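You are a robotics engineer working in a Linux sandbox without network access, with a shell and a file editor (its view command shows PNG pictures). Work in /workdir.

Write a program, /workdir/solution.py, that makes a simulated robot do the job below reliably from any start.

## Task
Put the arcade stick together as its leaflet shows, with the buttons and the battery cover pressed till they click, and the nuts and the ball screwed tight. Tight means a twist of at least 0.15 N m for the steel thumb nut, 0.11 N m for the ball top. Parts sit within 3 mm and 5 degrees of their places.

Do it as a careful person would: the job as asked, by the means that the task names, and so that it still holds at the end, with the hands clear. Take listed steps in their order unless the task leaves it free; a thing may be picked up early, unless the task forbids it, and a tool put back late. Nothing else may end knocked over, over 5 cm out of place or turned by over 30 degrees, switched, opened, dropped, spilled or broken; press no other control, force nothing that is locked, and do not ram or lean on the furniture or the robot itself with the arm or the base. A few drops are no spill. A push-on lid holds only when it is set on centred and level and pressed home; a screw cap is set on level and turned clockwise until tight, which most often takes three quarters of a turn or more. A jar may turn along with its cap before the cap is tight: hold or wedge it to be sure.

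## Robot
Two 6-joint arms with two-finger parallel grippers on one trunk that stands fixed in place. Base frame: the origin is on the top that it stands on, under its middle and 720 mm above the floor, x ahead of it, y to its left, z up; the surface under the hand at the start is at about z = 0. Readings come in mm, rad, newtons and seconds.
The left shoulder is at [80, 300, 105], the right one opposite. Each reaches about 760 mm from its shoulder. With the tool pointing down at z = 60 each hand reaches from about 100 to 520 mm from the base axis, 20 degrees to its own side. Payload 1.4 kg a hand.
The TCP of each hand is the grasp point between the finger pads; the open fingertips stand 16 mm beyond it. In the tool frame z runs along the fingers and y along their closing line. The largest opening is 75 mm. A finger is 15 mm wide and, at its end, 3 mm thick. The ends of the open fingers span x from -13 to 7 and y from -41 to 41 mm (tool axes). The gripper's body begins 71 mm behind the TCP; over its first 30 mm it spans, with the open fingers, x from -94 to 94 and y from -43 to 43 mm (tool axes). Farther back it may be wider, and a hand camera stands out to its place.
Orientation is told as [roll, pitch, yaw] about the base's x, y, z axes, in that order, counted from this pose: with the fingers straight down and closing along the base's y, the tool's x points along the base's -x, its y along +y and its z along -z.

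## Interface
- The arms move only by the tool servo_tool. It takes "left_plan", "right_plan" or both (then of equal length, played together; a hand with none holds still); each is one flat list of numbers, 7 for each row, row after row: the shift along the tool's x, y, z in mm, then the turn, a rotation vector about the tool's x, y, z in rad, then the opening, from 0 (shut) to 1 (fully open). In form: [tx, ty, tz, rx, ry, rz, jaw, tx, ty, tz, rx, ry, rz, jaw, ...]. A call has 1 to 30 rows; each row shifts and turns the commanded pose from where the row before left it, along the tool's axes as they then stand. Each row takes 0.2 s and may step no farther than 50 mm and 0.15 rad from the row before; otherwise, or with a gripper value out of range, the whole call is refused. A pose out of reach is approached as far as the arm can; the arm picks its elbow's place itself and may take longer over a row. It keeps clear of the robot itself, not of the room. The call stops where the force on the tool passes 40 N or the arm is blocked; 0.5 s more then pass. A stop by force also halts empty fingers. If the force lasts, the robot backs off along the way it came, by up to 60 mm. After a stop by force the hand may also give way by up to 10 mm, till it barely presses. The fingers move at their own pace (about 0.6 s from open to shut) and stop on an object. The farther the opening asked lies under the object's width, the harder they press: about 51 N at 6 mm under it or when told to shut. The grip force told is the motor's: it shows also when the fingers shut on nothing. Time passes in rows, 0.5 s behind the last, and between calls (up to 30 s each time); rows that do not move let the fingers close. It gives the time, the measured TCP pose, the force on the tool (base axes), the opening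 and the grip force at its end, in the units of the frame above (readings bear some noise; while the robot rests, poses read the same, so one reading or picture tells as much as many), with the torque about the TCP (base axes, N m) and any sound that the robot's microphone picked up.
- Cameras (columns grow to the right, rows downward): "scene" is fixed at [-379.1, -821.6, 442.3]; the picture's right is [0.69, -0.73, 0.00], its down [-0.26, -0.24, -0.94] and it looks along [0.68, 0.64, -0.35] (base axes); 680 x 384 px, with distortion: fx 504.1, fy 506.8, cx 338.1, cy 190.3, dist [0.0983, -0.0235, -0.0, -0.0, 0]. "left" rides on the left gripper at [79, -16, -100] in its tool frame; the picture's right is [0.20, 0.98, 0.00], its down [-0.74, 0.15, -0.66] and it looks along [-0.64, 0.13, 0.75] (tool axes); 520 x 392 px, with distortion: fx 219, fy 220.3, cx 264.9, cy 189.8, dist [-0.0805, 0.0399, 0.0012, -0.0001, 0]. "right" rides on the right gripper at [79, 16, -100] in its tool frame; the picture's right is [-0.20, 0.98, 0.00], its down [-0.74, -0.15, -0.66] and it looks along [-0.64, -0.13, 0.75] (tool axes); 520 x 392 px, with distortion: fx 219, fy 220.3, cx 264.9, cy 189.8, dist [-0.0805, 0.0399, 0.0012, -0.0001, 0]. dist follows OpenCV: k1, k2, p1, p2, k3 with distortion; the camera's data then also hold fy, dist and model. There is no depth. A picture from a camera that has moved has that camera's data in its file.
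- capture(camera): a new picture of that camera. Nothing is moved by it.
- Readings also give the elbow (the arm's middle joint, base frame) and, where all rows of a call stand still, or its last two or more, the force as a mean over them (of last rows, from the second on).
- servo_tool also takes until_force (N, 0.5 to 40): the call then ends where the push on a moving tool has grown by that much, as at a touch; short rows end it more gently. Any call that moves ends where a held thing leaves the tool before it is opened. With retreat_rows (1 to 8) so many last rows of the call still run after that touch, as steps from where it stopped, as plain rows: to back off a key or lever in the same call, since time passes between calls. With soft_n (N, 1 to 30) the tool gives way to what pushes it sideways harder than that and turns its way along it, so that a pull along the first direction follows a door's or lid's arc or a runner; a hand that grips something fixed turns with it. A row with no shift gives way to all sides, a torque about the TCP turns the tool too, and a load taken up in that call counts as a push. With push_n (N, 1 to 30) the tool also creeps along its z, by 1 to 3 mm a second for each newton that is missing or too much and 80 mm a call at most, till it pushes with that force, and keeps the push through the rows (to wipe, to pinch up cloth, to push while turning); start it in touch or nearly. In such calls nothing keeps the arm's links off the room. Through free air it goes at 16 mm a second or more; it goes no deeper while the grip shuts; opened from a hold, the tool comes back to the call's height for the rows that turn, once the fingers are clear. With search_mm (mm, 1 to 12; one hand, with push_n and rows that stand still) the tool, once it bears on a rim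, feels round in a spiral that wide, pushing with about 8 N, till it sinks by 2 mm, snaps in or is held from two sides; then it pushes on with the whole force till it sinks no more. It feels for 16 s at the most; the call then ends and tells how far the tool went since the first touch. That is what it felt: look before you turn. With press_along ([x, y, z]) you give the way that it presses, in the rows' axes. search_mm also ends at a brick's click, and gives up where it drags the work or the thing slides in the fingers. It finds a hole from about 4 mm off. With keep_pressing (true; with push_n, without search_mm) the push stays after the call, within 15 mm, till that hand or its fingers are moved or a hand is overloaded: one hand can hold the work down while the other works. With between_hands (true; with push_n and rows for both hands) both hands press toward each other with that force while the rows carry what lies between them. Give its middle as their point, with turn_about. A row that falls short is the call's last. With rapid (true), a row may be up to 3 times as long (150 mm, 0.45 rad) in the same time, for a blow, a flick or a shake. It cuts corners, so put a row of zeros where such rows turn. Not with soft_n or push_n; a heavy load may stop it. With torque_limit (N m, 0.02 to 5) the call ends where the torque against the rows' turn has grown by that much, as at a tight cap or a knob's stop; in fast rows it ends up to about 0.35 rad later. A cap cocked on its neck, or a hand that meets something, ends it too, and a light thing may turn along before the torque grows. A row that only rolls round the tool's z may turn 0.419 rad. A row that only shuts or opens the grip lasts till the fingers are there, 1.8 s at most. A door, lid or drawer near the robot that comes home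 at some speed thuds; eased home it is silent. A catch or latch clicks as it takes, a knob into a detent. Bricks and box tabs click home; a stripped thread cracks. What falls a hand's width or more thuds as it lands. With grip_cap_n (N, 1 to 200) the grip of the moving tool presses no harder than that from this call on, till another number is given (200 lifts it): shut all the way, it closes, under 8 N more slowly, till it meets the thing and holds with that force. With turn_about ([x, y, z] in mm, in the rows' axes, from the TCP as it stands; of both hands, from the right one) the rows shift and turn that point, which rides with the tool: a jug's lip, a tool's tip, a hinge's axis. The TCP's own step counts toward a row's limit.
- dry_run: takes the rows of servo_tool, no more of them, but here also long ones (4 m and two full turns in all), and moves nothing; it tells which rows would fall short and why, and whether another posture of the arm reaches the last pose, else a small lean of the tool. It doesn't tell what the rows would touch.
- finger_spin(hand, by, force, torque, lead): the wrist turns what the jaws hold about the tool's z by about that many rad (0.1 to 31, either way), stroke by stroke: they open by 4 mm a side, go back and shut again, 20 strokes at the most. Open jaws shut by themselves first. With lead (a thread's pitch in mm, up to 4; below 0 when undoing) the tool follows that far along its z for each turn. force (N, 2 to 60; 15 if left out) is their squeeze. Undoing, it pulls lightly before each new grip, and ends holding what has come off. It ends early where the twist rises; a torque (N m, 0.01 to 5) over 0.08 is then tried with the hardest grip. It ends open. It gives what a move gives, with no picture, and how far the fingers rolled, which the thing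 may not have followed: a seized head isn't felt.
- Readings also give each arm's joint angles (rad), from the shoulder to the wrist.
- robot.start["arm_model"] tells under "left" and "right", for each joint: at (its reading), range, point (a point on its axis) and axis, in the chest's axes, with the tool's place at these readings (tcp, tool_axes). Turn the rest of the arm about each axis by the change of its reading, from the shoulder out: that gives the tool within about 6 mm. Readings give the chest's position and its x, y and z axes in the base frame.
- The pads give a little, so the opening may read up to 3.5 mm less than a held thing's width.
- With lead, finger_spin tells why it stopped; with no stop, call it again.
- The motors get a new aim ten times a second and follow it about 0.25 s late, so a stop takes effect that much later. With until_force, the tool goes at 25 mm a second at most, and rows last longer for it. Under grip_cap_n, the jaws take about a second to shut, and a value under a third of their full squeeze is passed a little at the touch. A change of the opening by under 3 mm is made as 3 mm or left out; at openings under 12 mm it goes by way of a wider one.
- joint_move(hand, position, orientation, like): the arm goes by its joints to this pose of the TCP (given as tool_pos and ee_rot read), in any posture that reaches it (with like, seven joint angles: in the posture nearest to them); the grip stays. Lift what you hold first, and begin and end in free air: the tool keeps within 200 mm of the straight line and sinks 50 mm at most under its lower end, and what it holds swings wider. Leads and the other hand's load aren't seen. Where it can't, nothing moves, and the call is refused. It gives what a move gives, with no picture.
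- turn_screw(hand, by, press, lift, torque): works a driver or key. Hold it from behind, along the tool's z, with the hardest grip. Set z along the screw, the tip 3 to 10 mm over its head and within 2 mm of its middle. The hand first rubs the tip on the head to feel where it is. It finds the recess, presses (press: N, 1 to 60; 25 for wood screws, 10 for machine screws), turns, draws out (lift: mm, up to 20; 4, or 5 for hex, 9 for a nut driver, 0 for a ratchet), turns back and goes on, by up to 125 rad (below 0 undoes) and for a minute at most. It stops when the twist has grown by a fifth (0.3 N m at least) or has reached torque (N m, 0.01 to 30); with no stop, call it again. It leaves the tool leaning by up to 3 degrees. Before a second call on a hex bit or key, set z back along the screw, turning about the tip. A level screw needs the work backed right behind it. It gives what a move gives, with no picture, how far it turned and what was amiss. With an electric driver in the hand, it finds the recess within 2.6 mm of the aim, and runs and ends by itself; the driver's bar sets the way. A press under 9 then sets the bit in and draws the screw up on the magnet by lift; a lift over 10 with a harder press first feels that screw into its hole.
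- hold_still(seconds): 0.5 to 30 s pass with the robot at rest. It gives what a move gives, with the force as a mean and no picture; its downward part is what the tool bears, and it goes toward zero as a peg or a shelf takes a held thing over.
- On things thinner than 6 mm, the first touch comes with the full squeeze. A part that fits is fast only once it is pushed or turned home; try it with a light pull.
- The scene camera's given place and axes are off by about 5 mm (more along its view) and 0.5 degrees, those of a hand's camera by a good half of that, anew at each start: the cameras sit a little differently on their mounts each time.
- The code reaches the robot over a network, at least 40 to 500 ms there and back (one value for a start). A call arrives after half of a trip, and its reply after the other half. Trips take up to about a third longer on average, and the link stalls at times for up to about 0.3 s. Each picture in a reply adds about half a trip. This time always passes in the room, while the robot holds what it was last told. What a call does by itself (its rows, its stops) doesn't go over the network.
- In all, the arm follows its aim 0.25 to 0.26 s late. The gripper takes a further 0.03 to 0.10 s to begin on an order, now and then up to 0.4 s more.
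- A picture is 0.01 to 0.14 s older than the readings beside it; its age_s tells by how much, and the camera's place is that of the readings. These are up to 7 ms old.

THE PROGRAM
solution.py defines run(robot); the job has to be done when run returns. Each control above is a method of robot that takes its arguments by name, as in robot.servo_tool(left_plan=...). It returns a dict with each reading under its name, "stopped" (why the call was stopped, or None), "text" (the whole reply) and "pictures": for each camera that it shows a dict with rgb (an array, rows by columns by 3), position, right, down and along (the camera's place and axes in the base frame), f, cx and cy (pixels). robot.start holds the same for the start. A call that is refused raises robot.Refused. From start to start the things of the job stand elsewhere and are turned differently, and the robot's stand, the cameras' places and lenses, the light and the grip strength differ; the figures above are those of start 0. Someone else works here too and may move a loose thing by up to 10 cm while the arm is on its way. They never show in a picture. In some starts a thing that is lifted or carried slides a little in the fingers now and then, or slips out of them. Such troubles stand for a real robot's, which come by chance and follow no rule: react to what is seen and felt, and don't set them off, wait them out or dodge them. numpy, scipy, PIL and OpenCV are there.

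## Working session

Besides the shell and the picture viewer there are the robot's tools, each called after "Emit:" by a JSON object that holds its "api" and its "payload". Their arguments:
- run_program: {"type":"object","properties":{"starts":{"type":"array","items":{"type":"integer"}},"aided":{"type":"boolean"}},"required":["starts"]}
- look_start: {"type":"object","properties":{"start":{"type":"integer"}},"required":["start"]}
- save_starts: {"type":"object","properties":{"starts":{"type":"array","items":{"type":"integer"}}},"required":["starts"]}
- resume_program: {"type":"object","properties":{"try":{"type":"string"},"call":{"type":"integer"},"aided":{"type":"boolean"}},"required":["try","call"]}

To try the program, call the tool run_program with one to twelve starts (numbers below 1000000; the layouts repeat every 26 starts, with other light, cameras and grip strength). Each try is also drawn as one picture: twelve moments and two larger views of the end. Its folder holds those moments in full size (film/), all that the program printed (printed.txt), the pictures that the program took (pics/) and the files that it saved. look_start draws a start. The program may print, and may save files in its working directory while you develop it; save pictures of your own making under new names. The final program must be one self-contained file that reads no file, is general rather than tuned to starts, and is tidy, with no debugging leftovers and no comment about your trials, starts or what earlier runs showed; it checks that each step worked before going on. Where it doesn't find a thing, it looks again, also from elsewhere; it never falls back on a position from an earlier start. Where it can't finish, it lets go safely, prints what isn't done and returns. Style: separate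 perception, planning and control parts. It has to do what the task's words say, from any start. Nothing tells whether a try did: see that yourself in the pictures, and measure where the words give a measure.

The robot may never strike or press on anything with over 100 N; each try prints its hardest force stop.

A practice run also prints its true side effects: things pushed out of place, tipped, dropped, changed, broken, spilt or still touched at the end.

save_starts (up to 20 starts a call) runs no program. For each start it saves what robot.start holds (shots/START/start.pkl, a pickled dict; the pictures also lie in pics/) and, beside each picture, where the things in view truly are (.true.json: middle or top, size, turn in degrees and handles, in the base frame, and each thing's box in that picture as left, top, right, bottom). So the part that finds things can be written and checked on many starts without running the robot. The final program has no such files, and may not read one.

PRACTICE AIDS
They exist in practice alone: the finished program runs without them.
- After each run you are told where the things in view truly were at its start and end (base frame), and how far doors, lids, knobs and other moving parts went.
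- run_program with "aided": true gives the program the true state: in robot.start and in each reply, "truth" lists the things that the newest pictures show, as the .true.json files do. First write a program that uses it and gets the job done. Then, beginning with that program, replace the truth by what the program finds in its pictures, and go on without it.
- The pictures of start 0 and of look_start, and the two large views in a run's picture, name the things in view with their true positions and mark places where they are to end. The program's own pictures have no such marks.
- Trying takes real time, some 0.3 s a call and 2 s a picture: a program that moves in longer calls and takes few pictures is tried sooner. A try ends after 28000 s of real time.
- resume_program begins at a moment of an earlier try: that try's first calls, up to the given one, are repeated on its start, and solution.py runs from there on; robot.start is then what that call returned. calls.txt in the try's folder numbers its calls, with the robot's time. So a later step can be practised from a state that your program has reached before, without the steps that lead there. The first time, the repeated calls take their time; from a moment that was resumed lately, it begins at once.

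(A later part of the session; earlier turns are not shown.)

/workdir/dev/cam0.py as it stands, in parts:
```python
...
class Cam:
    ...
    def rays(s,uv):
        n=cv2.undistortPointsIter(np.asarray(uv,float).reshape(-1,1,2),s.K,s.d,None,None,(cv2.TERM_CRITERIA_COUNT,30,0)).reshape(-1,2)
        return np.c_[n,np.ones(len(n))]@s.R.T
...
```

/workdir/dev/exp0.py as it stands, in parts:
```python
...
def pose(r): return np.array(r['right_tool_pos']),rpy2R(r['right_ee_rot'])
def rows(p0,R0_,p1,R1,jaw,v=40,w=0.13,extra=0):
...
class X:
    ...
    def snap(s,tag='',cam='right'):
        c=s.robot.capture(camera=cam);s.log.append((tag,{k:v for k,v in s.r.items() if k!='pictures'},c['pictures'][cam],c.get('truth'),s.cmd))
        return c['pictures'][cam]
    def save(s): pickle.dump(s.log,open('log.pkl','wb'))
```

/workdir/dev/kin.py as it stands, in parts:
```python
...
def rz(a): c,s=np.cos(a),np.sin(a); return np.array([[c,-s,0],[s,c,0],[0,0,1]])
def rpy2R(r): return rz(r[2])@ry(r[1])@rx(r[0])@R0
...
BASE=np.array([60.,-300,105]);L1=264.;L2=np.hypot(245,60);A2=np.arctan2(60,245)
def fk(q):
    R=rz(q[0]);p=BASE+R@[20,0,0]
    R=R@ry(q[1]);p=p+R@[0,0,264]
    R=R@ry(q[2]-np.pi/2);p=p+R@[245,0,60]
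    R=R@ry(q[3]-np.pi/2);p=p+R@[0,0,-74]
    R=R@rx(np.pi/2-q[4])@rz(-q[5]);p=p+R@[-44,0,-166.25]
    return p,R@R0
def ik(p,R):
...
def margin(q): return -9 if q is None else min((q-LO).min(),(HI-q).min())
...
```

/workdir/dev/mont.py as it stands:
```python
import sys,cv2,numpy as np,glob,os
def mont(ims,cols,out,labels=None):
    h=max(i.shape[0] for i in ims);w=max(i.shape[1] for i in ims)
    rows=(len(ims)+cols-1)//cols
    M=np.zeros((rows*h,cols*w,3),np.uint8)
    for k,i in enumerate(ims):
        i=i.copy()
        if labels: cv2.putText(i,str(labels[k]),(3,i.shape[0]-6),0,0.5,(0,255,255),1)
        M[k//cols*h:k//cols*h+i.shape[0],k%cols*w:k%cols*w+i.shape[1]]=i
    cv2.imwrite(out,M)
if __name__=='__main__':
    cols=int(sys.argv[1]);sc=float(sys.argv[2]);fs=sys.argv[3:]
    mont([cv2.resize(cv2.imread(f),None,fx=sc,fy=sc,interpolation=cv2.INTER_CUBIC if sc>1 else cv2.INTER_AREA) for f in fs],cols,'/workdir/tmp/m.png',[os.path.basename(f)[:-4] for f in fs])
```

```bash
cd /workdir/dev; cat > ba2.py <<'EOF'
from ba0 import *
out=pickle.load(open('/workdir/tmp/ba1.pkl','rb'))
RV=lambda v:Rot.from_rotvec(v).as_matrix()
def lever(q):
    a1=q[1];a2=q[1]+q[2]-A2;p,R=fk(q);rad=np.array([np.cos(q[0]),np.sin(q[0]),0])
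    g=((p-R@[30,0,130])-BASE)@rad
    return np.array([g-20,g-20-L1*np.sin(a1),g-20-L1*np.sin(a1)-L2*np.sin(a2)])/300
def pred(x,o,prev):
    q=ik(o['pt'],o['Rt']);qq=q+x[:6]
    qq[1:4]+=x[18:21]*lever(q)
    qq+=x[21:27]*o['dir']
    qq+=x[27:33]*q
    p,R=fk(qq)
    p=p+R@x[9:12]*100;R=R@RV(x[6:9])
    B=RV(x[12:15]);return B@(p-[300,-200,46])+[300,-200,46]+x[15:18]*100,B@R
sets={'joint':list(range(6)),'mount':list(range(6,12)),'basez':[14,15,16,17],'tilt':[12,13],'sag':[18,19,20],'lash':list(range(21,27)),'scale':list(range(27,33))}
for st in (0,7,8,13):
    L=pickle.load(open(f'/workdir/runs/007_start{st}/log.pkl','rb'))
    Q=np.array([ik(np.array(l[1]['right_tool_pos']),rpy2R(l[1]['right_ee_rot'])) for l in L])
    o=[x for x in out if x['st']==st and x['res']<.2 and x['k']>0]
    for x in o: x['dir']=np.sign(Q[x['k']]-Q[x['k']-1])
    for use in (['joint','basez'],['joint','basez','mount'],['joint','basez','mount','tilt'],['joint','basez','mount','sag'],['joint','basez','mount','tilt','sag'],['joint','basez','mount','tilt','sag','lash'],['joint','basez','mount','tilt','sag','lash','scale']):
        idx=sum((sets[u] for u in use),[])
        def f(y,raw=False):
            x=np.zeros(33);x[idx]=y;r=[]
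            for a in o:
                p,R=pred(x,a,None);r.append(np.r_[p-a['ptrue'],Rot.from_matrix(R@a['Rtrue'].T).as_rotvec()*150])
            return np.array(r) if raw else np.r_[np.ravel(r),y*20]
        s=least_squares(f,np.zeros(len(idx)));r=f(s.x,True)
        print(st,'+'.join(use[2:]),'pos',r[:,:3].std(0),'deg',np.degrees(r[:,3:].std(0)/150))
        if 'lash' in use and 'scale' not in use:
            x=np.zeros(33);x[idx]=s.x
            print('    joint',np.degrees(x[:6]),'mount',np.degrees(x[6:9]),x[9:12]*100,'base',np.degrees(x[12:15]),x[15:18]*100,'sag',np.degrees(x[18:21]),'lash',np.degrees(x[21:27]))
EOF
python3 ba2.py
```

```text
0  pos [0.79 0.79 0.55] deg [0.33 0.21 0.14]
0 mount pos [0.39 0.45 0.43] deg [0.26 0.2  0.16]
0 mount+tilt pos [0.4  0.42 0.36] deg [0.17 0.19 0.15]
0 mount+sag pos [0.38 0.43 0.42] deg [0.25 0.14 0.16]
0 mount+tilt+sag pos [0.37 0.39 0.29] deg [0.15 0.13 0.15]
0 mount+tilt+sag+lash pos [0.29 0.23 0.28] deg [0.12 0.11 0.07]
    joint [-0.12 -0.52  0.04  0.89 -0.1  -1.17] mount [-0.07 -0.24 -1.23] [ 0.8   0.22 -0.97] base [ 0.06 -0.84  0.25] [ 5.27  1.95 -0.25] sag [0.92 0.25 0.87] lash [-0.13 -0.03 -0.   -0.05 -0.1  -0.05]
0 mount+tilt+sag+lash+scale pos [0.3  0.23 0.25] deg [0.1  0.11 0.06]
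7  pos [0.43 0.58 0.39] deg [0.22 0.29 0.14]
7 mount pos [0.36 0.53 0.38] deg [0.21 0.22 0.14]
7 mount+tilt pos [0.36 0.56 0.3 ] deg [0.15 0.19 0.13]
7 mount+sag pos [0.38 0.56 0.38] deg [0.21 0.18 0.13]
7 mount+tilt+sag pos [0.37 0.58 0.27] deg [0.15 0.15 0.13]
7 mount+tilt+sag+lash pos [0.39 0.25 0.27] deg [0.09 0.13 0.06]
    joint [ 0.47 -0.03 -0.4   4.32  3.62 -0.12] mount [-0.32  0.03 -0.1 ] [-0.21 -0.08  0.38] base [-0.21 -0.55  0.76] [14.99  6.23 -5.04] sag [0.21 0.13 1.25] lash [-0.17 -0.05  0.   -0.02 -0.12 -0.06]
7 mount+tilt+sag+lash+scale pos [0.38 0.24 0.25] deg [0.09 0.13 0.05]
8  pos [0.94 0.88 0.69] deg [0.37 0.15 0.16]
8 mount pos [0.35 0.69 0.46] deg [0.22 0.13 0.16]
8 mount+tilt pos [0.33 0.63 0.36] deg [0.1  0.1  0.15]
8 mount+sag pos [0.34 0.67 0.44] deg [0.22 0.12 0.16]
8 mount+tilt+sag pos [0.27 0.6  0.28] deg [0.1  0.09 0.14]
8 mount+tilt+sag+lash pos [0.2  0.24 0.24] deg [0.08 0.08 0.05]
    joint [-0.42  0.18  0.35 -0.46 -1.13 -0.78] mount [ 0.17 -0.45 -0.8 ] [-0.51  0.09 -4.36] base [-0.16 -0.97  0.13] [-0.1  -0.42  1.88] sag [ 0.33 -0.06  0.88] lash [-0.16 -0.02  0.01 -0.01 -0.07 -0.05]
8 mount+tilt+sag+lash+scale pos [0.19 0.22 0.22] deg [0.06 0.09 0.05]
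13  pos [1.23 1.56 0.48] deg [0.21 0.18 0.14]
13 mount pos [0.4  0.65 0.41] deg [0.17 0.15 0.16]
13 mount+tilt pos [0.42 0.63 0.36] deg [0.13 0.14 0.14]
13 mount+sag pos [0.39 0.58 0.37] deg [0.15 0.12 0.15]
13 mount+tilt+sag pos [0.4  0.57 0.3 ] deg [0.11 0.12 0.14]
13 mount+tilt+sag+lash pos [0.24 0.23 0.27] deg [0.06 0.1  0.05]
    joint [ 0.14 -0.53 -0.   -0.78  0.6   1.12] mount [ 0.11 -0.34  1.35] [-3.59 -0.9  -0.75] base [ 0.03 -0.57  0.41] [-2.89 -1.43  0.09] sag [0.53 0.07 0.8 ] lash [-0.15 -0.03 -0.02 -0.03 -0.13 -0.04]
13 mount+tilt+sag+lash+scale pos [0.23 0.23 0.24] deg [0.06 0.09 0.04]
```

```bash
cd /workdir
grep -h -o '{"name": "ball top[^}]*}' shots/*/pics/000_scene.true.json | head -4
cat > solution.py <<'EOF'
import sys
sys.path.insert(0,'/workdir/dev')
from exp0 import *
def run(robot):
    x=X(robot)
    def go(*a,**k): x.go(*a,quiet=True,**k)
    def look(cam,yaw,pitch,tag):
        R=rz(np.radians(yaw))@rpy2R([0,np.radians(pitch),0]);p=np.array(cam)-R@[79,16,-100]
        if margin(ik(p,R))<0.02: print('unreach',tag,cam);return
        go(p,R,extra=1);x.snap(tag)
        if x.r['stopped']: print(tag,x.r['stopped'])
    p,R=x.cmd
    go(p+[0,0,60],[0,-10,0])
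    go([300,-400,190],[0,-15,0],jaw=0)
    go([300,-220,150],[0,-5,0],extra=1);x.snap('c')
    for j in (1,.75,.5,.25,0):
        go([400,-200,260],[0,-60,0],jaw=j,extra=4);x.snap('finger')
    go([330,-50,200],[0,-30,40],jaw=1)
    look([300,-30,75],10,-35,'sleeve')
    look([330,10,70],-10,-35,'sleeve')
    look([380,20,70],-10,-35,'nut')
    look([380,-20,70],-10,-35,'ball')
    go([330,-50,200],[0,-30,40],jaw=1)
    look([170,-100,90],60,-25,'washer')
    look([190,-10,70],35,-35,'nut')
    go([330,-50,200],[0,-30,40],jaw=1)
    look([220,-140,110],0,-30,'stud')
    look([370,-200,110],0,-25,'joy')
    go([330,-400,200],[0,-30,0],jaw=1)
    look([380,-500,80],10,-35,'button')
    look([330,-480,80],0,-35,'button')
    look([230,-470,80],10,-35,'button')
    look([170,-450,90],10,-25,'cover')
    go([330,-400,200],[0,-30,0],jaw=1)
    go([300,-220,120],[0,0,0],jaw=.4)
    rec=[]
    q=ik(*x.cmd)
    for j in range(6):
        for d in [1,1,1,1,1,1,-1,-1,-1,-1,-1,-1,-1,-1,4,-4,10,-10,2]:
            q=q+np.eye(6)[j]*d*0.004
            go(*fk(q));rec.append((j,q.copy(),ik(*pose(x.r)),x.r['right_contact_force']))
    pickle.dump(rec,open('rec.pkl','wb'))
    x.save()
EOF
```

```text
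{"name": "ball top", "centre": [460.0, 16.0, 16.0], "size": [34.0, 34.0, 32.0], "yaw": -109.0, "tilt": 0, "foot_top_z": [0.0, 32.0], "box": [251, 235, 265, 248]}
{"name": "ball top", "centre": [480.0, 43.0, 16.0], "size": [34.0, 34.0, 32.0], "yaw": -91.0, "tilt": 0, "foot_top_z": [0.0, 32.0], "box": [325, 171, 336, 182]}
{"name": "ball top", "centre": [430.0, -56.0, 16.0], "size": [34.0, 34.0, 32.0], "yaw": -77.0, "tilt": 0, "foot_top_z": [0.0, 32.0], "box": [294, 215, 306, 228]}
{"name": "ball top", "centre": [412.0, 8.0, 16.0], "size": [34.0, 34.0, 32.0], "yaw": -70.0, "tilt": 0, "foot_top_z": [0.0, 32.0], "box": [257, 245, 274, 262]}
```

Emit:
{"api": "run_program", "payload": {"starts": [7], "aided": true}}

```text
start 7: the program ran to its end; ended at 149 s after 158 calls; force stops 1, the hardest at 40 N; side effects: none; picture: runs/008_start7/film.png
truly, at the start (base frame, mm): arcade stick case middle [296.0, -213.0, 32.0], turned -95.0 degrees; joystick unit middle [467.0, -208.0, 38.0], turned 20.0 degrees; shaft sleeve middle [421.0, 0.0, 17.0], turned -91.0 degrees; dust washer middle [217.0, -23.0, 6.0], turned -94.0 degrees; battery pack middle [197.0, -503.0, 17.0], turned -63.0 degrees; battery cover middle [264.0, -426.0, 7.0], turned -91.0 degrees; white arcade button middle [499.0, -491.0, 14.0], turned -79.0 degrees; white arcade button middle [360.0, -533.0, 14.0], turned -99.0 degrees; red arcade button middle [317.0, -388.0, 14.0], turned -90.0 degrees; yellow arcade button middle [400.0, -463.0, 14.0], turned -87.0 degrees; green arcade button middle [449.0, -329.0, 14.0], turned -68.0 degrees; blue arcade button middle [322.0, -443.0, 14.0], turned -73.0 degrees; orange arcade button middle [437.0, -395.0, 14.0], turned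 -81.0 degrees; purple arcade button middle [379.0, -411.0, 14.0], turned -81.0 degrees; steel thumb nut middle [288.0, 60.0, 5.0], turned -89.0 degrees; steel thumb nut middle [478.0, 6.0, 5.0], turned -65.0 degrees
truly, at the end (base frame, mm): arcade stick case middle [296.0, -213.0, 32.0], turned -95.0 degrees; joystick unit middle [467.0, -208.0, 38.0], turned 20.0 degrees; shaft sleeve middle [459.0, -35.0, 17.0], turned -91.0 degrees; dust washer middle [217.0, -23.0, 6.0], turned -94.0 degrees; battery pack middle [197.0, -503.0, 17.0], turned -63.0 degrees; battery cover middle [255.0, -432.0, 7.0], turned -76.0 degrees; white arcade button middle [499.0, -491.0, 14.0], turned -79.0 degrees; white arcade button middle [360.0, -533.0, 14.0], turned -99.0 degrees; red arcade button middle [236.0, -381.0, 14.0], turned -52.0 degrees; yellow arcade button middle [402.0, -473.0, 16.0], turned -90.0 degrees; green arcade button middle [449.0, -329.0, 14.0], turned -68.0 degrees; blue arcade button middle [319.0, -439.0, 14.0], turned -85.0 degrees; orange arcade button middle [437.0, -395.0, 14.0], turned -81.0 degrees; purple arcade button middle [379.0, -411.0, 14.0], turned -81.0 degrees; steel thumb nut middle [302.0, 73.0, 5.0], turned -90.0 degrees; steel thumb nut middle [478.0, 6.0, 5.0], turned -65.0 degrees
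joy stopped in row 3 (right hand): the force on the tool passed its limit at 40 N (the readings are from after the stop); the commanded pose is now the measured one
```

```bash
cd /workdir; python3 -c "
import sys;sys.path.insert(0,'dev')
from cam0 import *
from mont import mont
L=pickle.load(open('runs/008_start7/log.pkl','rb'))
ims=[l[2]['rgb'][:260,:,::-1][::-1,::-1] for l in L if l[0] not in('c','finger')]
mont(ims,3,'tmp/m2.png',[l[0] for l in L if l[0] not in('c','finger')])
ims=[cv2.resize((255*(l[2]['rgb'][130:,90:470,::-1]/255.)**.55).astype(np.uint8),None,fx=2,fy=2,interpolation=cv2.INTER_CUBIC) for l in L if l[0] in('finger',)]
mont(ims[::2]+[ims[3]],2,'tmp/m.png')
print([l[1]['right_width'] for l in L if l[0]=='finger'])
np.set_printoptions(precision=1,suppress=True,linewidth=200)
R=pickle.load(open('runs/008_start7/rec.pkl','rb'))
for j in range(6):
    r=[x for x in R if x[0]==j]
    print(j,'meas',np.array([x[2][j]-r[0][2][j] for x in r])*1000)
print('cmd   ',np.array([x[1][j]-r[0][1][j] for x in r])*1000)
"
```

```text
[74.9, 56.2, 37.8, 19.1, 0.0]
0 meas [  0.    4.6  11.   16.9  23.1  23.4  26.8  18.8  15.8  11.5   5.4  -2.3  -4.3  -9.2   6.3  -9.   40.1 -10.5  -4.7]
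1 meas [ 0.   3.7  3.3  3.7 12.  13.5 13.3 13.7 13.3 14.  14.4  7.3  8.3 -3.9 -2.8 -4.2 19.8  3.6  3.6]
2 meas [ 0.  -0.7  1.   6.  13.5 14.3 14.4 14.6 14.7 15.   8.3  3.7 -0.  -7.9 -6.3 -8.1 20.5 -2.1 -2.1]
3 meas [ 0.   1.6  3.3  3.4  6.4  9.9 10.   7.8  8.2  8.7  7.9  4.   4.7  4.2  5.5  2.6 21.5  1.8  2.5]
4 meas [ 0.   0.   2.5  7.   5.3  5.2  5.2  5.2  4.4  5.3  3.4  2.7  2.7  2.7  4.5  0.1 23.6  1.   2.6]
5 meas [ 0.   6.4  6.4  8.2  8.2 16.3 16.3 13.8 13.8  8.5  8.5  3.2  2.  -3.5  4.2 -4.2 26.  -1.4 -3.2]
cmd    [  0.   4.   8.  12.  16.  20.  16.  12.   8.   4.   0.  -4.  -8. -12.   4. -12.  28. -12.  -4.]
```

View /workdir/tmp/m2.png

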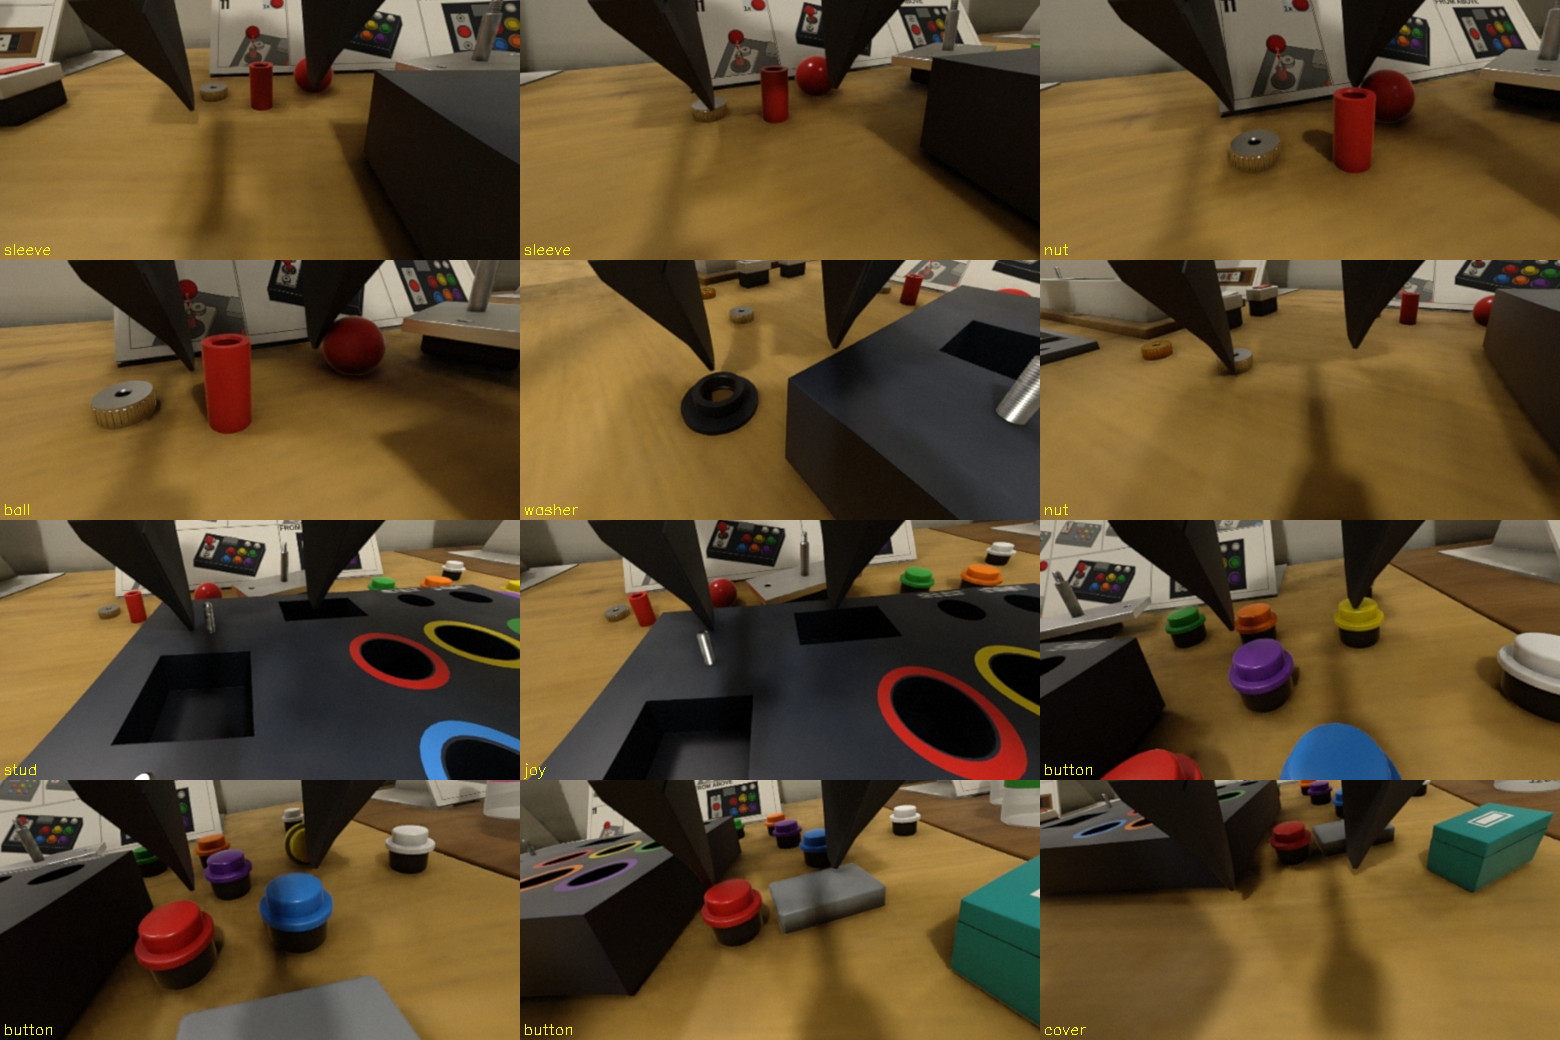

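View /workdir/tmp/m.png

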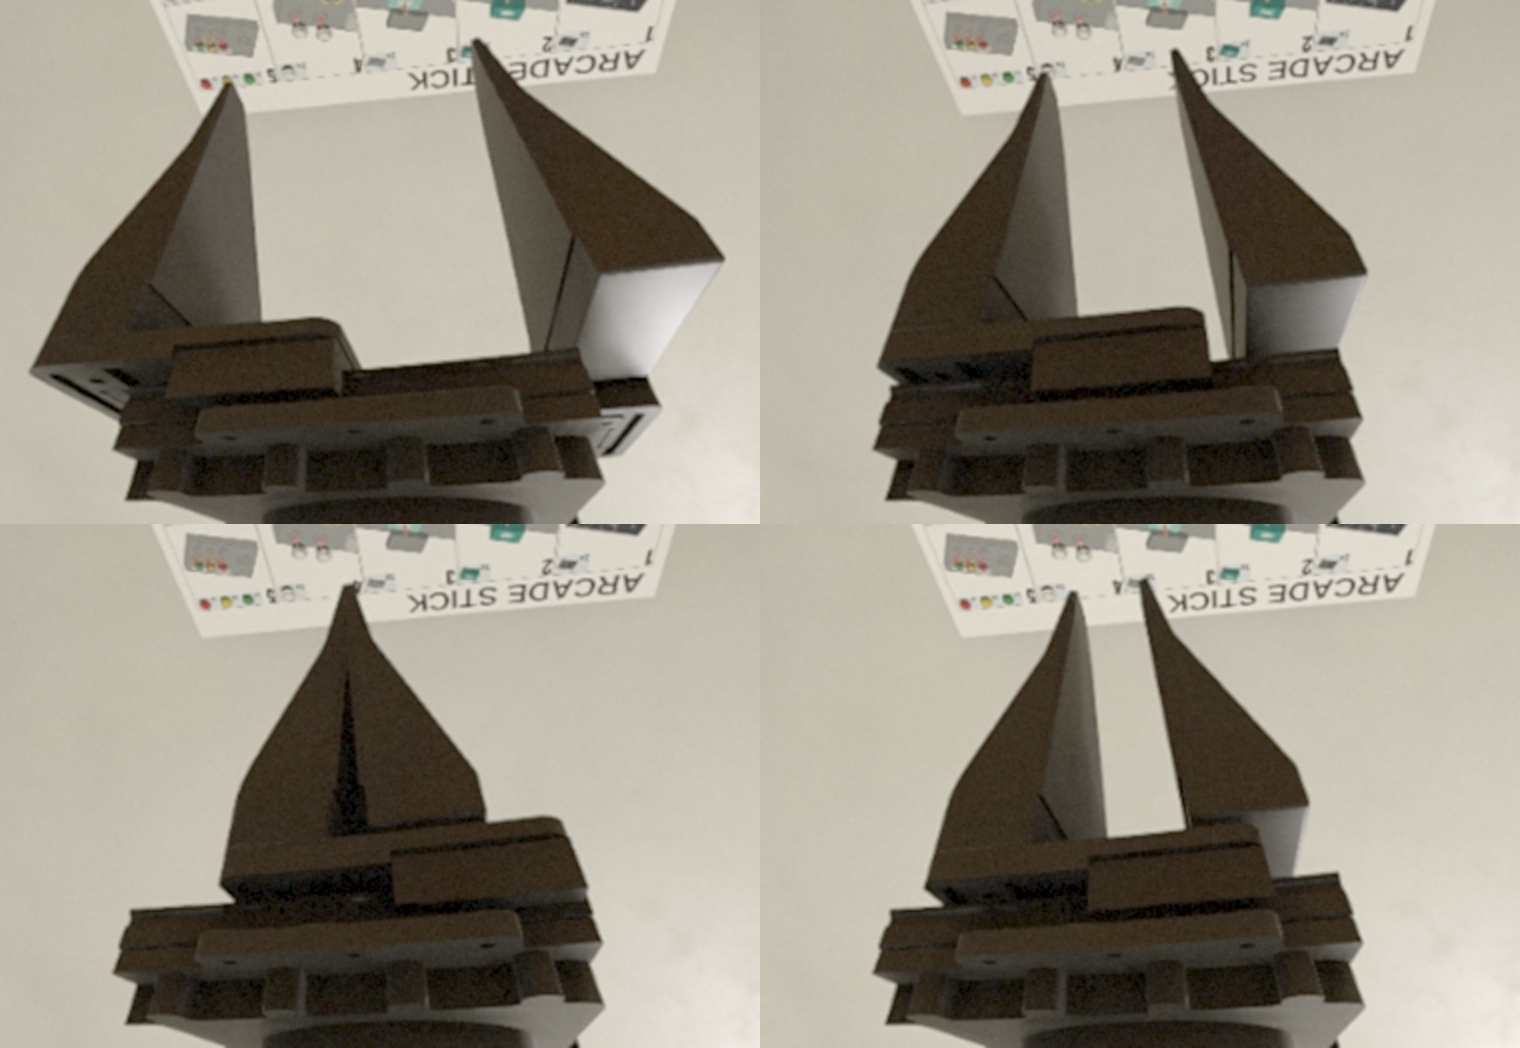

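```bash
cd /workdir; cat > solution.py <<'EOF'
import sys
sys.path.insert(0,'/workdir/dev')
from exp0 import *
def run(robot):
    x=X(robot)
    def go(*a,**k): x.go(*a,quiet=True,**k)
    rec=[]
    def path(qs,tag,**kw):
        plan=[]
        for q in qs:
            p,R=fk(q);plan+=rows(*x.cmd,p,R,x.jaw);x.cmd=(p,R)
        x.r=robot.servo_tool(right_plan=plan,**kw)
        rec.append((tag,np.array(qs),{k:v for k,v in x.r.items() if k.startswith('right') or k in('clock','stopped')}))
    p,R=x.cmd
    go(p+[0,0,60],[0,-10,0])
    go([300,-400,190],[0,-15,0],jaw=0.4)
    go([300,-220,110],[0,0,0])
    rng=np.random.default_rng(1)
    q0=ik(*x.cmd);q=q0.copy()
    path([q],'start');path([q]*5,'wait');path([q]*5,'wait')
    for d in [1]*10+[-1]*16+[1]*10:
        q=q+d*0.003;path([q],'stair')
    for k in range(12):
        q=q0+rng.uniform(-.08,.08,6);path([q]*2,'jump')
        path([q+a*np.ones(6) for a in (.024,-.021,.018,-.015,.012,-.009,.006,-.003,0)],'dither1')
    for k in range(12):
        q=q0+rng.uniform(-.08,.08,6);path([q]*2,'jump')
        path([q+a*np.ones(6) for a in np.repeat([.018,-.015,.012,-.009,.006,-.003,0],2)],'dither2')
    for k in range(12):
        s=rng.choice([-1,1],6);q=q0+rng.uniform(-.05,.05,6);path([q-s*.06]*2,'jump')
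        path([q-s*.06*(1-t) for t in np.linspace(0,1,11)[1:]],'slow')
        path([q]*4,'wait')
    for k in range(6):
        P=np.array([300,-220,110])+rng.uniform(-20,20,3)*[1,1,0];R=rpy2R([0,0,rng.uniform(-.5,.5)])
        path([ik(P+[0,0,20],R)]*2,'jump')
        for z in (5,0,-3,-6,-9,-12,-20): path([ik(P+[0,0,z],R)],'down')
    pickle.dump(rec,open('rec.pkl','wb'))
EOF
```

```text
(no output)
```

Emit:
{"api": "run_program", "payload": {"starts": [7,8], "aided": true}}

```text
start 7: the program ran to its end; ended at 255 s after 174 calls; force stops 0; side effects: none; picture: runs/009_start7/film.png
truly, at the start (base frame, mm): arcade stick case middle [296.0, -213.0, 32.0], turned -95.0 degrees; joystick unit middle [467.0, -208.0, 38.0], turned 20.0 degrees; shaft sleeve middle [421.0, 0.0, 17.0], turned -91.0 degrees; dust washer middle [217.0, -23.0, 6.0], turned -94.0 degrees; battery pack middle [197.0, -503.0, 17.0], turned -63.0 degrees; battery cover middle [264.0, -426.0, 7.0], turned -91.0 degrees; white arcade button middle [499.0, -491.0, 14.0], turned -79.0 degrees; white arcade button middle [360.0, -533.0, 14.0], turned -99.0 degrees; red arcade button middle [317.0, -388.0, 14.0], turned -90.0 degrees; yellow arcade button middle [400.0, -463.0, 14.0], turned -87.0 degrees; green arcade button middle [449.0, -329.0, 14.0], turned -68.0 degrees; blue arcade button middle [322.0, -443.0, 14.0], turned -73.0 degrees; orange arcade button middle [437.0, -395.0, 14.0], turned -81.0 degrees; purple arcade button middle [379.0, -411.0, 14.0], turned -81.0 degrees; steel thumb nut middle [288.0, 60.0, 5.0], turned -89.0 degrees; steel thumb nut middle [478.0, 6.0, 5.0], turned -65.0 degrees
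truly, at the end (base frame, mm): arcade stick case middle [296.0, -213.0, 32.0], turned -95.0 degrees; joystick unit middle [467.0, -208.0, 38.0], turned 20.0 degrees; shaft sleeve middle [421.0, 0.0, 17.0], turned -91.0 degrees; dust washer middle [217.0, -23.0, 6.0], turned -94.0 degrees; battery pack middle [197.0, -503.0, 17.0], turned -63.0 degrees; battery cover middle [264.0, -426.0, 7.0], turned -91.0 degrees; white arcade button middle [499.0, -491.0, 14.0], turned -79.0 degrees; white arcade button middle [360.0, -533.0, 14.0], turned -99.0 degrees; red arcade button middle [317.0, -388.0, 14.0], turned -90.0 degrees; yellow arcade button middle [400.0, -463.0, 14.0], turned -87.0 degrees; green arcade button middle [449.0, -329.0, 14.0], turned -68.0 degrees; blue arcade button middle [322.0, -443.0, 14.0], turned -73.0 degrees; orange arcade button middle [437.0, -395.0, 14.0], turned -81.0 degrees; purple arcade button middle [379.0, -411.0, 14.0], turned -81.0 degrees; steel thumb nut middle [288.0, 60.0, 5.0], turned -89.0 degrees; steel thumb nut middle [478.0, 6.0, 5.0], turned -65.0 degrees

start 8: the program ran to its end; ended at 278 s after 174 calls; force stops 0; side effects: none; picture: runs/009_start8/film.png
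truly, at the start (base frame, mm): arcade stick case middle [345.0, -192.0, 32.0], turned -89.0 degrees; joystick unit middle [482.0, -175.0, 38.0], turned -3.0 degrees; shaft sleeve middle [401.0, -1.0, 17.0], turned -101.0 degrees; dust washer middle [217.0, 3.0, 6.0], turned -58.0 degrees; battery pack middle [165.0, -391.0, 17.0], turned -124.0 degrees; battery cover middle [241.0, -442.0, 7.0], turned -115.0 degrees; white arcade button middle [367.0, -525.0, 14.0], turned -117.0 degrees; white arcade button middle [295.0, -517.0, 14.0], turned -65.0 degrees; red arcade button middle [328.0, -394.0, 14.0], turned -81.0 degrees; yellow arcade button middle [408.0, -448.0, 14.0], turned -88.0 degrees; green arcade button middle [388.0, -366.0, 14.0], turned -99.0 degrees; blue arcade button middle [313.0, -455.0, 14.0], turned -74.0 degrees; orange arcade button middle [488.0, -350.0, 14.0], turned -59.0 degrees; purple arcade button middle [504.0, -471.0, 14.0], turned -108.0 degrees; steel thumb nut middle [357.0, 51.0, 5.0], turned -101.0 degrees; steel thumb nut middle [467.0, 40.0, 5.0], turned -101.0 degrees
truly, at the end (base frame, mm): arcade stick case middle [345.0, -192.0, 32.0], turned -89.0 degrees; joystick unit middle [482.0, -175.0, 38.0], turned -3.0 degrees; shaft sleeve middle [401.0, -1.0, 17.0], turned -101.0 degrees; dust washer middle [217.0, 3.0, 6.0], turned -58.0 degrees; battery pack middle [165.0, -391.0, 17.0], turned -124.0 degrees; battery cover middle [241.0, -442.0, 7.0], turned -115.0 degrees; white arcade button middle [367.0, -525.0, 14.0], turned -117.0 degrees; white arcade button middle [295.0, -517.0, 14.0], turned -65.0 degrees; red arcade button middle [328.0, -394.0, 14.0], turned -81.0 degrees; yellow arcade button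 middle [408.0, -448.0, 14.0], turned -88.0 degrees; blue arcade button middle [313.0, -455.0, 14.0], turned -74.0 degrees; orange arcade button middle [488.0, -350.0, 14.0], turned -59.0 degrees; purple arcade button middle [504.0, -471.0, 14.0], turned -108.0 degrees; steel thumb nut middle [357.0, 51.0, 5.0], turned -101.0 degrees; steel thumb nut middle [467.0, 40.0, 5.0], turned -101.0 degrees; ball top middle [482.0, -44.0, 16.0], turned -71.0 degrees
```

```bash
cd /workdir; cat > dev/id1.py <<'EOF'
import sys,pickle
from kin import *
np.set_printoptions(precision=1,suppress=True,linewidth=220)
for st in (7,8):
    R=pickle.load(open(f'/workdir/runs/009_start{st}/rec.pkl','rb'))
    J=lambda r:np.array(r['right_joint angles'])[[0,1,3,4,5,6]]
    K=lambda r:ik(np.array(r['right_tool_pos']),rpy2R(r['right_ee_rot']))
    print('joint-ik diff',np.std([J(r[2])-K(r[2]) for r in R],0)*1e3,np.mean([J(r[2])-K(r[2]) for r in R],0)*1e3)
    S=[r for r in R if r[0] in('stair','start')]
    if st==7:
      for j in range(6): print(j,np.array([J(r[2])[j]-S[0][1][-1][j] for r in S]).__mul__(1e3).round().astype(int))
      print(' ',np.array([r[1][-1][j]-S[0][1][-1][j] for r in S]).__mul__(1e3).round().astype(int))
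    for tag in ('jump','dither1','dither2','slow','wait'):
        e=np.array([J(r[2])-r[1][-1] for r in R if r[0]==tag])*1e3
        ep=np.array([r[2]['right_tool_pos']-fk(r[1][-1])[0] for r in R if r[0]==tag])
        if tag in('slow','jump'):
            s=np.array([np.sign(r[1][-1]-R[i-1][1][-1]) for i,r in enumerate(R) if r[0]==tag]);print('   signed',(e*s).mean(0),(e*s).std(0))
        print(st,tag,e.mean(0),e.std(0),'pos',ep.mean(0),ep.std(0))
    print('creep',np.std([J(r[2])-J(R[i-1][2]) for i,r in enumerate(R) if r[0]=='wait'],0)*1e3, np.std([np.array(r[2]['right_tool_pos'])-R[i-1][2]['right_tool_pos'] for i,r in enumerate(R) if r[0]=='wait'],0).round(2).tolist())
    D=np.array([r[2]['right_tool_pos']-fk(r[1][-1])[0] for r in R if r[0]=='down']).reshape(6,7,3)
    for d in D[:4]: print(d.T.ravel())
EOF
cd dev; python3 id1.py
```

```text
joint-ik diff [0.8 0.9 1.1 0.9 0.8 0.9] [ 0.  -0.   0.1  0.  -0.1 -0. ]
0 [ -1   3   4   8   9  11  16  20  22  23  27  25  27  25  22  22  16  15   9   4   3   1  -3  -4 -10  -8 -17 -13 -13 -10 -10  -6  -1  -1   3   3   9]
1 [-10  -9  -3  -2   5   7  10  16  17  21  21  21  23  23  23  23  23  21  21  16  12  12   5   5   0   0  -2  -3  -3  -2  -2  -3  -2  -2  -2   2   5]
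2 [  9   9  11  11  11  11  13  18  18  23  23  23  23  23  23  21  21  16  14  13   7   2  -1  -1  -1  -8 -10 -10 -10 -10  -8  -8  -8  -1   0   4   4]
3 [  4   5   7   5   9  11  11  16  16  21  21  21  23  23  23  21  21  19  18  12   7   9   0  -2  -7  -9 -12 -12 -12 -10  -9 -10  -9  -2  -3  -2   2]
4 [ -4  -2   0   2   2   2   9  12  12  16  21  21  21  19  19  19  17  17  12  10   7   9   5   0  -4  -4 -11  -9  -9  -7 -11  -7  -5  -5  -4  -5   2]
5 [ -4  -3   1   3   8   9  11  16  16  18  29  27  29  27  27  22  18  18   9   4   4   4  -1  -8  -8  -8 -11 -11 -10 -10 -10  -8  -6  -6   3   3   6]
  [  0   3   6   9  12  15  18  21  24  27  30  27  24  21  18  15  12   9   6   3   0  -3  -6  -9 -12 -15 -18 -15 -12  -9  -6  -3   0   3   6   9  12]
   signed [ -3.3 -11.6  -8.   -7.8  -7.9  -6.2] [2.8 5.  2.8 3.1 5.  3.4]
7 jump [ 2.3  4.8  0.6 -1.1  1.   1.8] [ 3.7 11.7  8.5  8.3  9.3  6.8] pos [ 0.1  0.5 -1.5] [2.5 2.  3. ]
7 dither1 [ 1.9  5.4 -0.9  0.4  0.5  1.2] [1.3 2.4 1.9 2.  1.3 1.9] pos [ 0.1  0.4 -1.2] [0.5 0.3 0.7]
7 dither2 [ 2.8  5.3  0.8 -0.2  0.4  2.5] [2.3 2.5 1.8 1.5 1.6 1.4] pos [-0.3  0.7 -1.3] [0.7 0.4 0.7]
   signed [ -4.4 -12.7  -8.9 -10.5 -11.2  -6.4] [2.3 3.8 2.9 2.9 2.3 1.8]
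7 slow [-1.1 -1.2  1.2  0.1 -4.   0.3] [ 4.8 13.2  9.2 10.9 10.7  6.6] pos [-0.5  0.3  0.1] [2.4 2.5 3.1]
7 wait [-1.1 -2.8  2.9  0.3 -4.1 -0.2] [ 4.5 12.3  8.1  9.6 10.3  6. ] pos [-0.9  0.1  0.1] [2.2 2.3 2.8]
creep [0.  0.7 1.4 1.  1.  0.8] [0.28, 0.07, 0.11]
[-0.6 -0.7 -0.6 -1.3 -0.9 -0.5 -0.7  0.4 -0.   0.4  0.5  0.7  0.6  0.5  4.7  4.1  4.8  4.7  5.3  4.7  4.2]
[-0.7 -1.2 -1.2 -1.4 -0.7 -1.3 -0.8  2.   1.7  1.8  1.5  1.7  1.8  1.6 -0.5  0.1  0.5  1.3  1.9  1.6  2.6]
[ 0.4 -0.7 -0.  -0.7 -0.1 -0.2 -0.2  0.1 -0.3  0.2  0.4  1.   0.2  0.5  5.3  4.1  4.5  4.9  5.2  5.2  4.8]
[-0.  -0.9 -0.3 -1.  -1.  -0.9 -0.4  0.8  0.3  0.4  0.5  0.5  0.5  0.2  3.2  3.3  3.9  3.9  3.6  3.9  4.1]
joint-ik diff [0.8 1.  1.  0.9 0.9 0.9] [ 0.1 -0.1  0.1 -0.1  0.  -0. ]
   signed [ -3.6 -10.2  -8.2  -8.8  -5.6  -6.3] [3.1 6.6 6.4 3.7 4.4 4.2]
8 jump [-1.   5.8 -3.3  1.2 -0.7 -0.7] [ 4.7 10.7  9.8  9.5  7.1  7.5] pos [ 0.7  0.  -0.8] [2.7 2.  3. ]
8 dither1 [-1.2  6.9 -4.8  3.8 -0.7 -0.7] [2.2 3.  3.1 2.5 1.3 2.7] pos [ 0.6 -0.1 -0.4] [0.8 0.5 0.5]
8 dither2 [-1.8  5.6 -3.8  2.3 -1.5  0.3] [1.7 2.5 2.1 2.5 2.3 2. ] pos [ 0.6 -0.1 -0.4] [0.5 0.4 0.7]
   signed [-5.7 -9.9 -6.8 -9.4 -8.4 -6.1] [1.9 5.5 4.1 3.9 2.3 2.4]
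8 slow [-3.1  1.  -2.7  3.  -2.8  0.2] [ 5.2 11.3  7.5  9.7  8.2  6.5] pos [-0.  -0.2  0.6] [2.4 2.2 3. ]
8 wait [-3.  -0.6 -3.1  6.  -4.  -0.4] [ 4.6 11.2  6.5 11.1  7.7  6.1] pos [-0.6 -0.3  1.2] [2.5 2.1 3. ]
creep [0.8 1.  1.5 1.4 1.  0.8] [0.32, 0.13, 0.18]
[ 1.1 -0.5  0.1  0.  -0.6 -0.6  0.2 -0.6 -0.9 -0.9 -0.6 -0.7 -0.7 -0.4  4.9  4.6  5.5  5.2  5.4  5.1  5.2]
[-0.4 -1.1 -1.  -1.  -1.  -0.3 -0.8  0.   0.  -0.1  0.5  0.6  0.4  0.   1.2  1.8  1.5  2.3  2.3  3.1  3.1]
[-0.3 -0.4 -0.2 -0.7 -0.8  0.4 -0.5 -0.1  0.   0.5  0.2  0.3  0.3 -0.2  4.3  5.   5.8  4.9  4.8  4.8  5.1]
[ 1.2 -0.2 -0.3 -0.8 -0.1  0.3  0.2 -0.3 -0.7 -0.8 -1.  -0.5 -0.7 -0.2  3.2  3.3  2.7  3.   3.9  4.6  4.8]
```

```bash
cd /workdir
cat > dev/fing.py <<'EOF'
from ba0 import *
L=[l for l in pickle.load(open('/workdir/runs/008_start7/log.pkl','rb')) if l[0]=='finger']
RM=np.array([[-0.2026, 0.9793, 0.0],[-0.7384,-0.1528,-0.6568],[-0.6432,-0.1331,0.754]]).T
cam=Cam(L[0][2]);cam.R=RM;cam.t=np.array([78.8,16.3,-99.6])
def tri(a,b,side):
    r=cam.rays(np.array([a,b])/2+[90,130]-.25);o=[cam.t-[0,side*37.45,0],cam.t]
    s=np.linalg.lstsq(np.c_[r[0],-r[1]],o[1]-o[0],rcond=None)[0]
    return (o[0]+s[0]*r[0]+o[1]+s[1]*r[1])/2,np.linalg.norm(o[0]+s[0]*r[0]-o[1]-s[1]*r[1])
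for n,a,b,s in (('Ltip',(229,82),(347,62),-1),('Lkink',(192,137),(327,118),-1),('Louter',(83,270),(238,271),-1),('Lbase',(32,373),(222,360),-1),('Rtip',(476,40),(350,61),1),('Rkink',(522,93),(373,114),1),('Router',(697,218),(476,246),1),('Rcorner',(724,259),(485,294),1)):
    print(n,*tri(a,b,s))
def onplane(a,y):
    r=cam.rays(np.array([a])/2+[90,130]-.25)[0];return cam.t+r*(y-cam.t[1])/r[1]-[0,y,0]
for n,a,y in (('L far vertex',(243,108),-37.45),('L far',(250,200),-37.45),('L far bottom',(262,318),-37.45),('L ridge',(229,90),-37.45),('L ridge',(190,185),-37.45),('L ridge',(150,283),-37.45),('R far',(530,350),37.45),('R near',(575,235),37.45)):
    print(n,onplane(a,y))
ims=[cv2.resize((255*(l[2]['rgb'][140:215,x0:x0+75,::-1]/255.)**.55).astype(np.uint8),None,fx=6,fy=6,interpolation=cv2.INTER_CUBIC) for l,x0 in ((L[0],170),(L[0],305),(L[4],228))]
mont(ims,3,'/workdir/tmp/m.png')
EOF
cd dev; python3 fing.py; python3 -c "
import pickle,cv2,numpy as np
from mont import mont
ims=[]
for s,b in ((2,(0,20,260,330)),(3,(440,60,680,290)),(0,(480,60,680,330))):
    im=pickle.load(open(f'../shots/{s}/start.pkl','rb'))['pictures']['scene']['rgb'][b[1]:b[3],b[0]:b[2],::-1]
    ims.append(cv2.resize((255*(im/255.)**.6).astype(np.uint8),None,fx=2,fy=2,interpolation=cv2.INTER_CUBIC))
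mont(ims,3,'../tmp/m2.png')"
```

```text
Ltip [ 8.03  0.63 10.02] 0.3019600479740055
Lkink [  8.57  -4.37 -14.53] 0.6769472312389704
Louter [  4.35 -22.71 -51.29] 3.4668027207196737
Lbase [  7.   -20.7  -71.61] 0.014402778711544715
Rtip [ 7.32  1.43 10.96] 0.16524796399438005
Rkink [  6.35   7.29 -14.13] 0.5811393561349989
Router [  8.57  24.52 -56.34] 0.04204429319357941
Rcorner [  8.31  24.19 -64.52] 1.0992813300181352
L far vertex [-4.44  0.   12.59]
L far [-22.86   0.   -11.42]
L far bottom [-46.22   0.   -39.1 ]
L ridge [5.98 0.   9.01]
L ridge [  8.49   0.   -31.55]
L ridge [ 10.29   0.   -57.72]
R far [-41.18   0.   -56.72]
R near [ 19.98   0.   -63.6 ]
```

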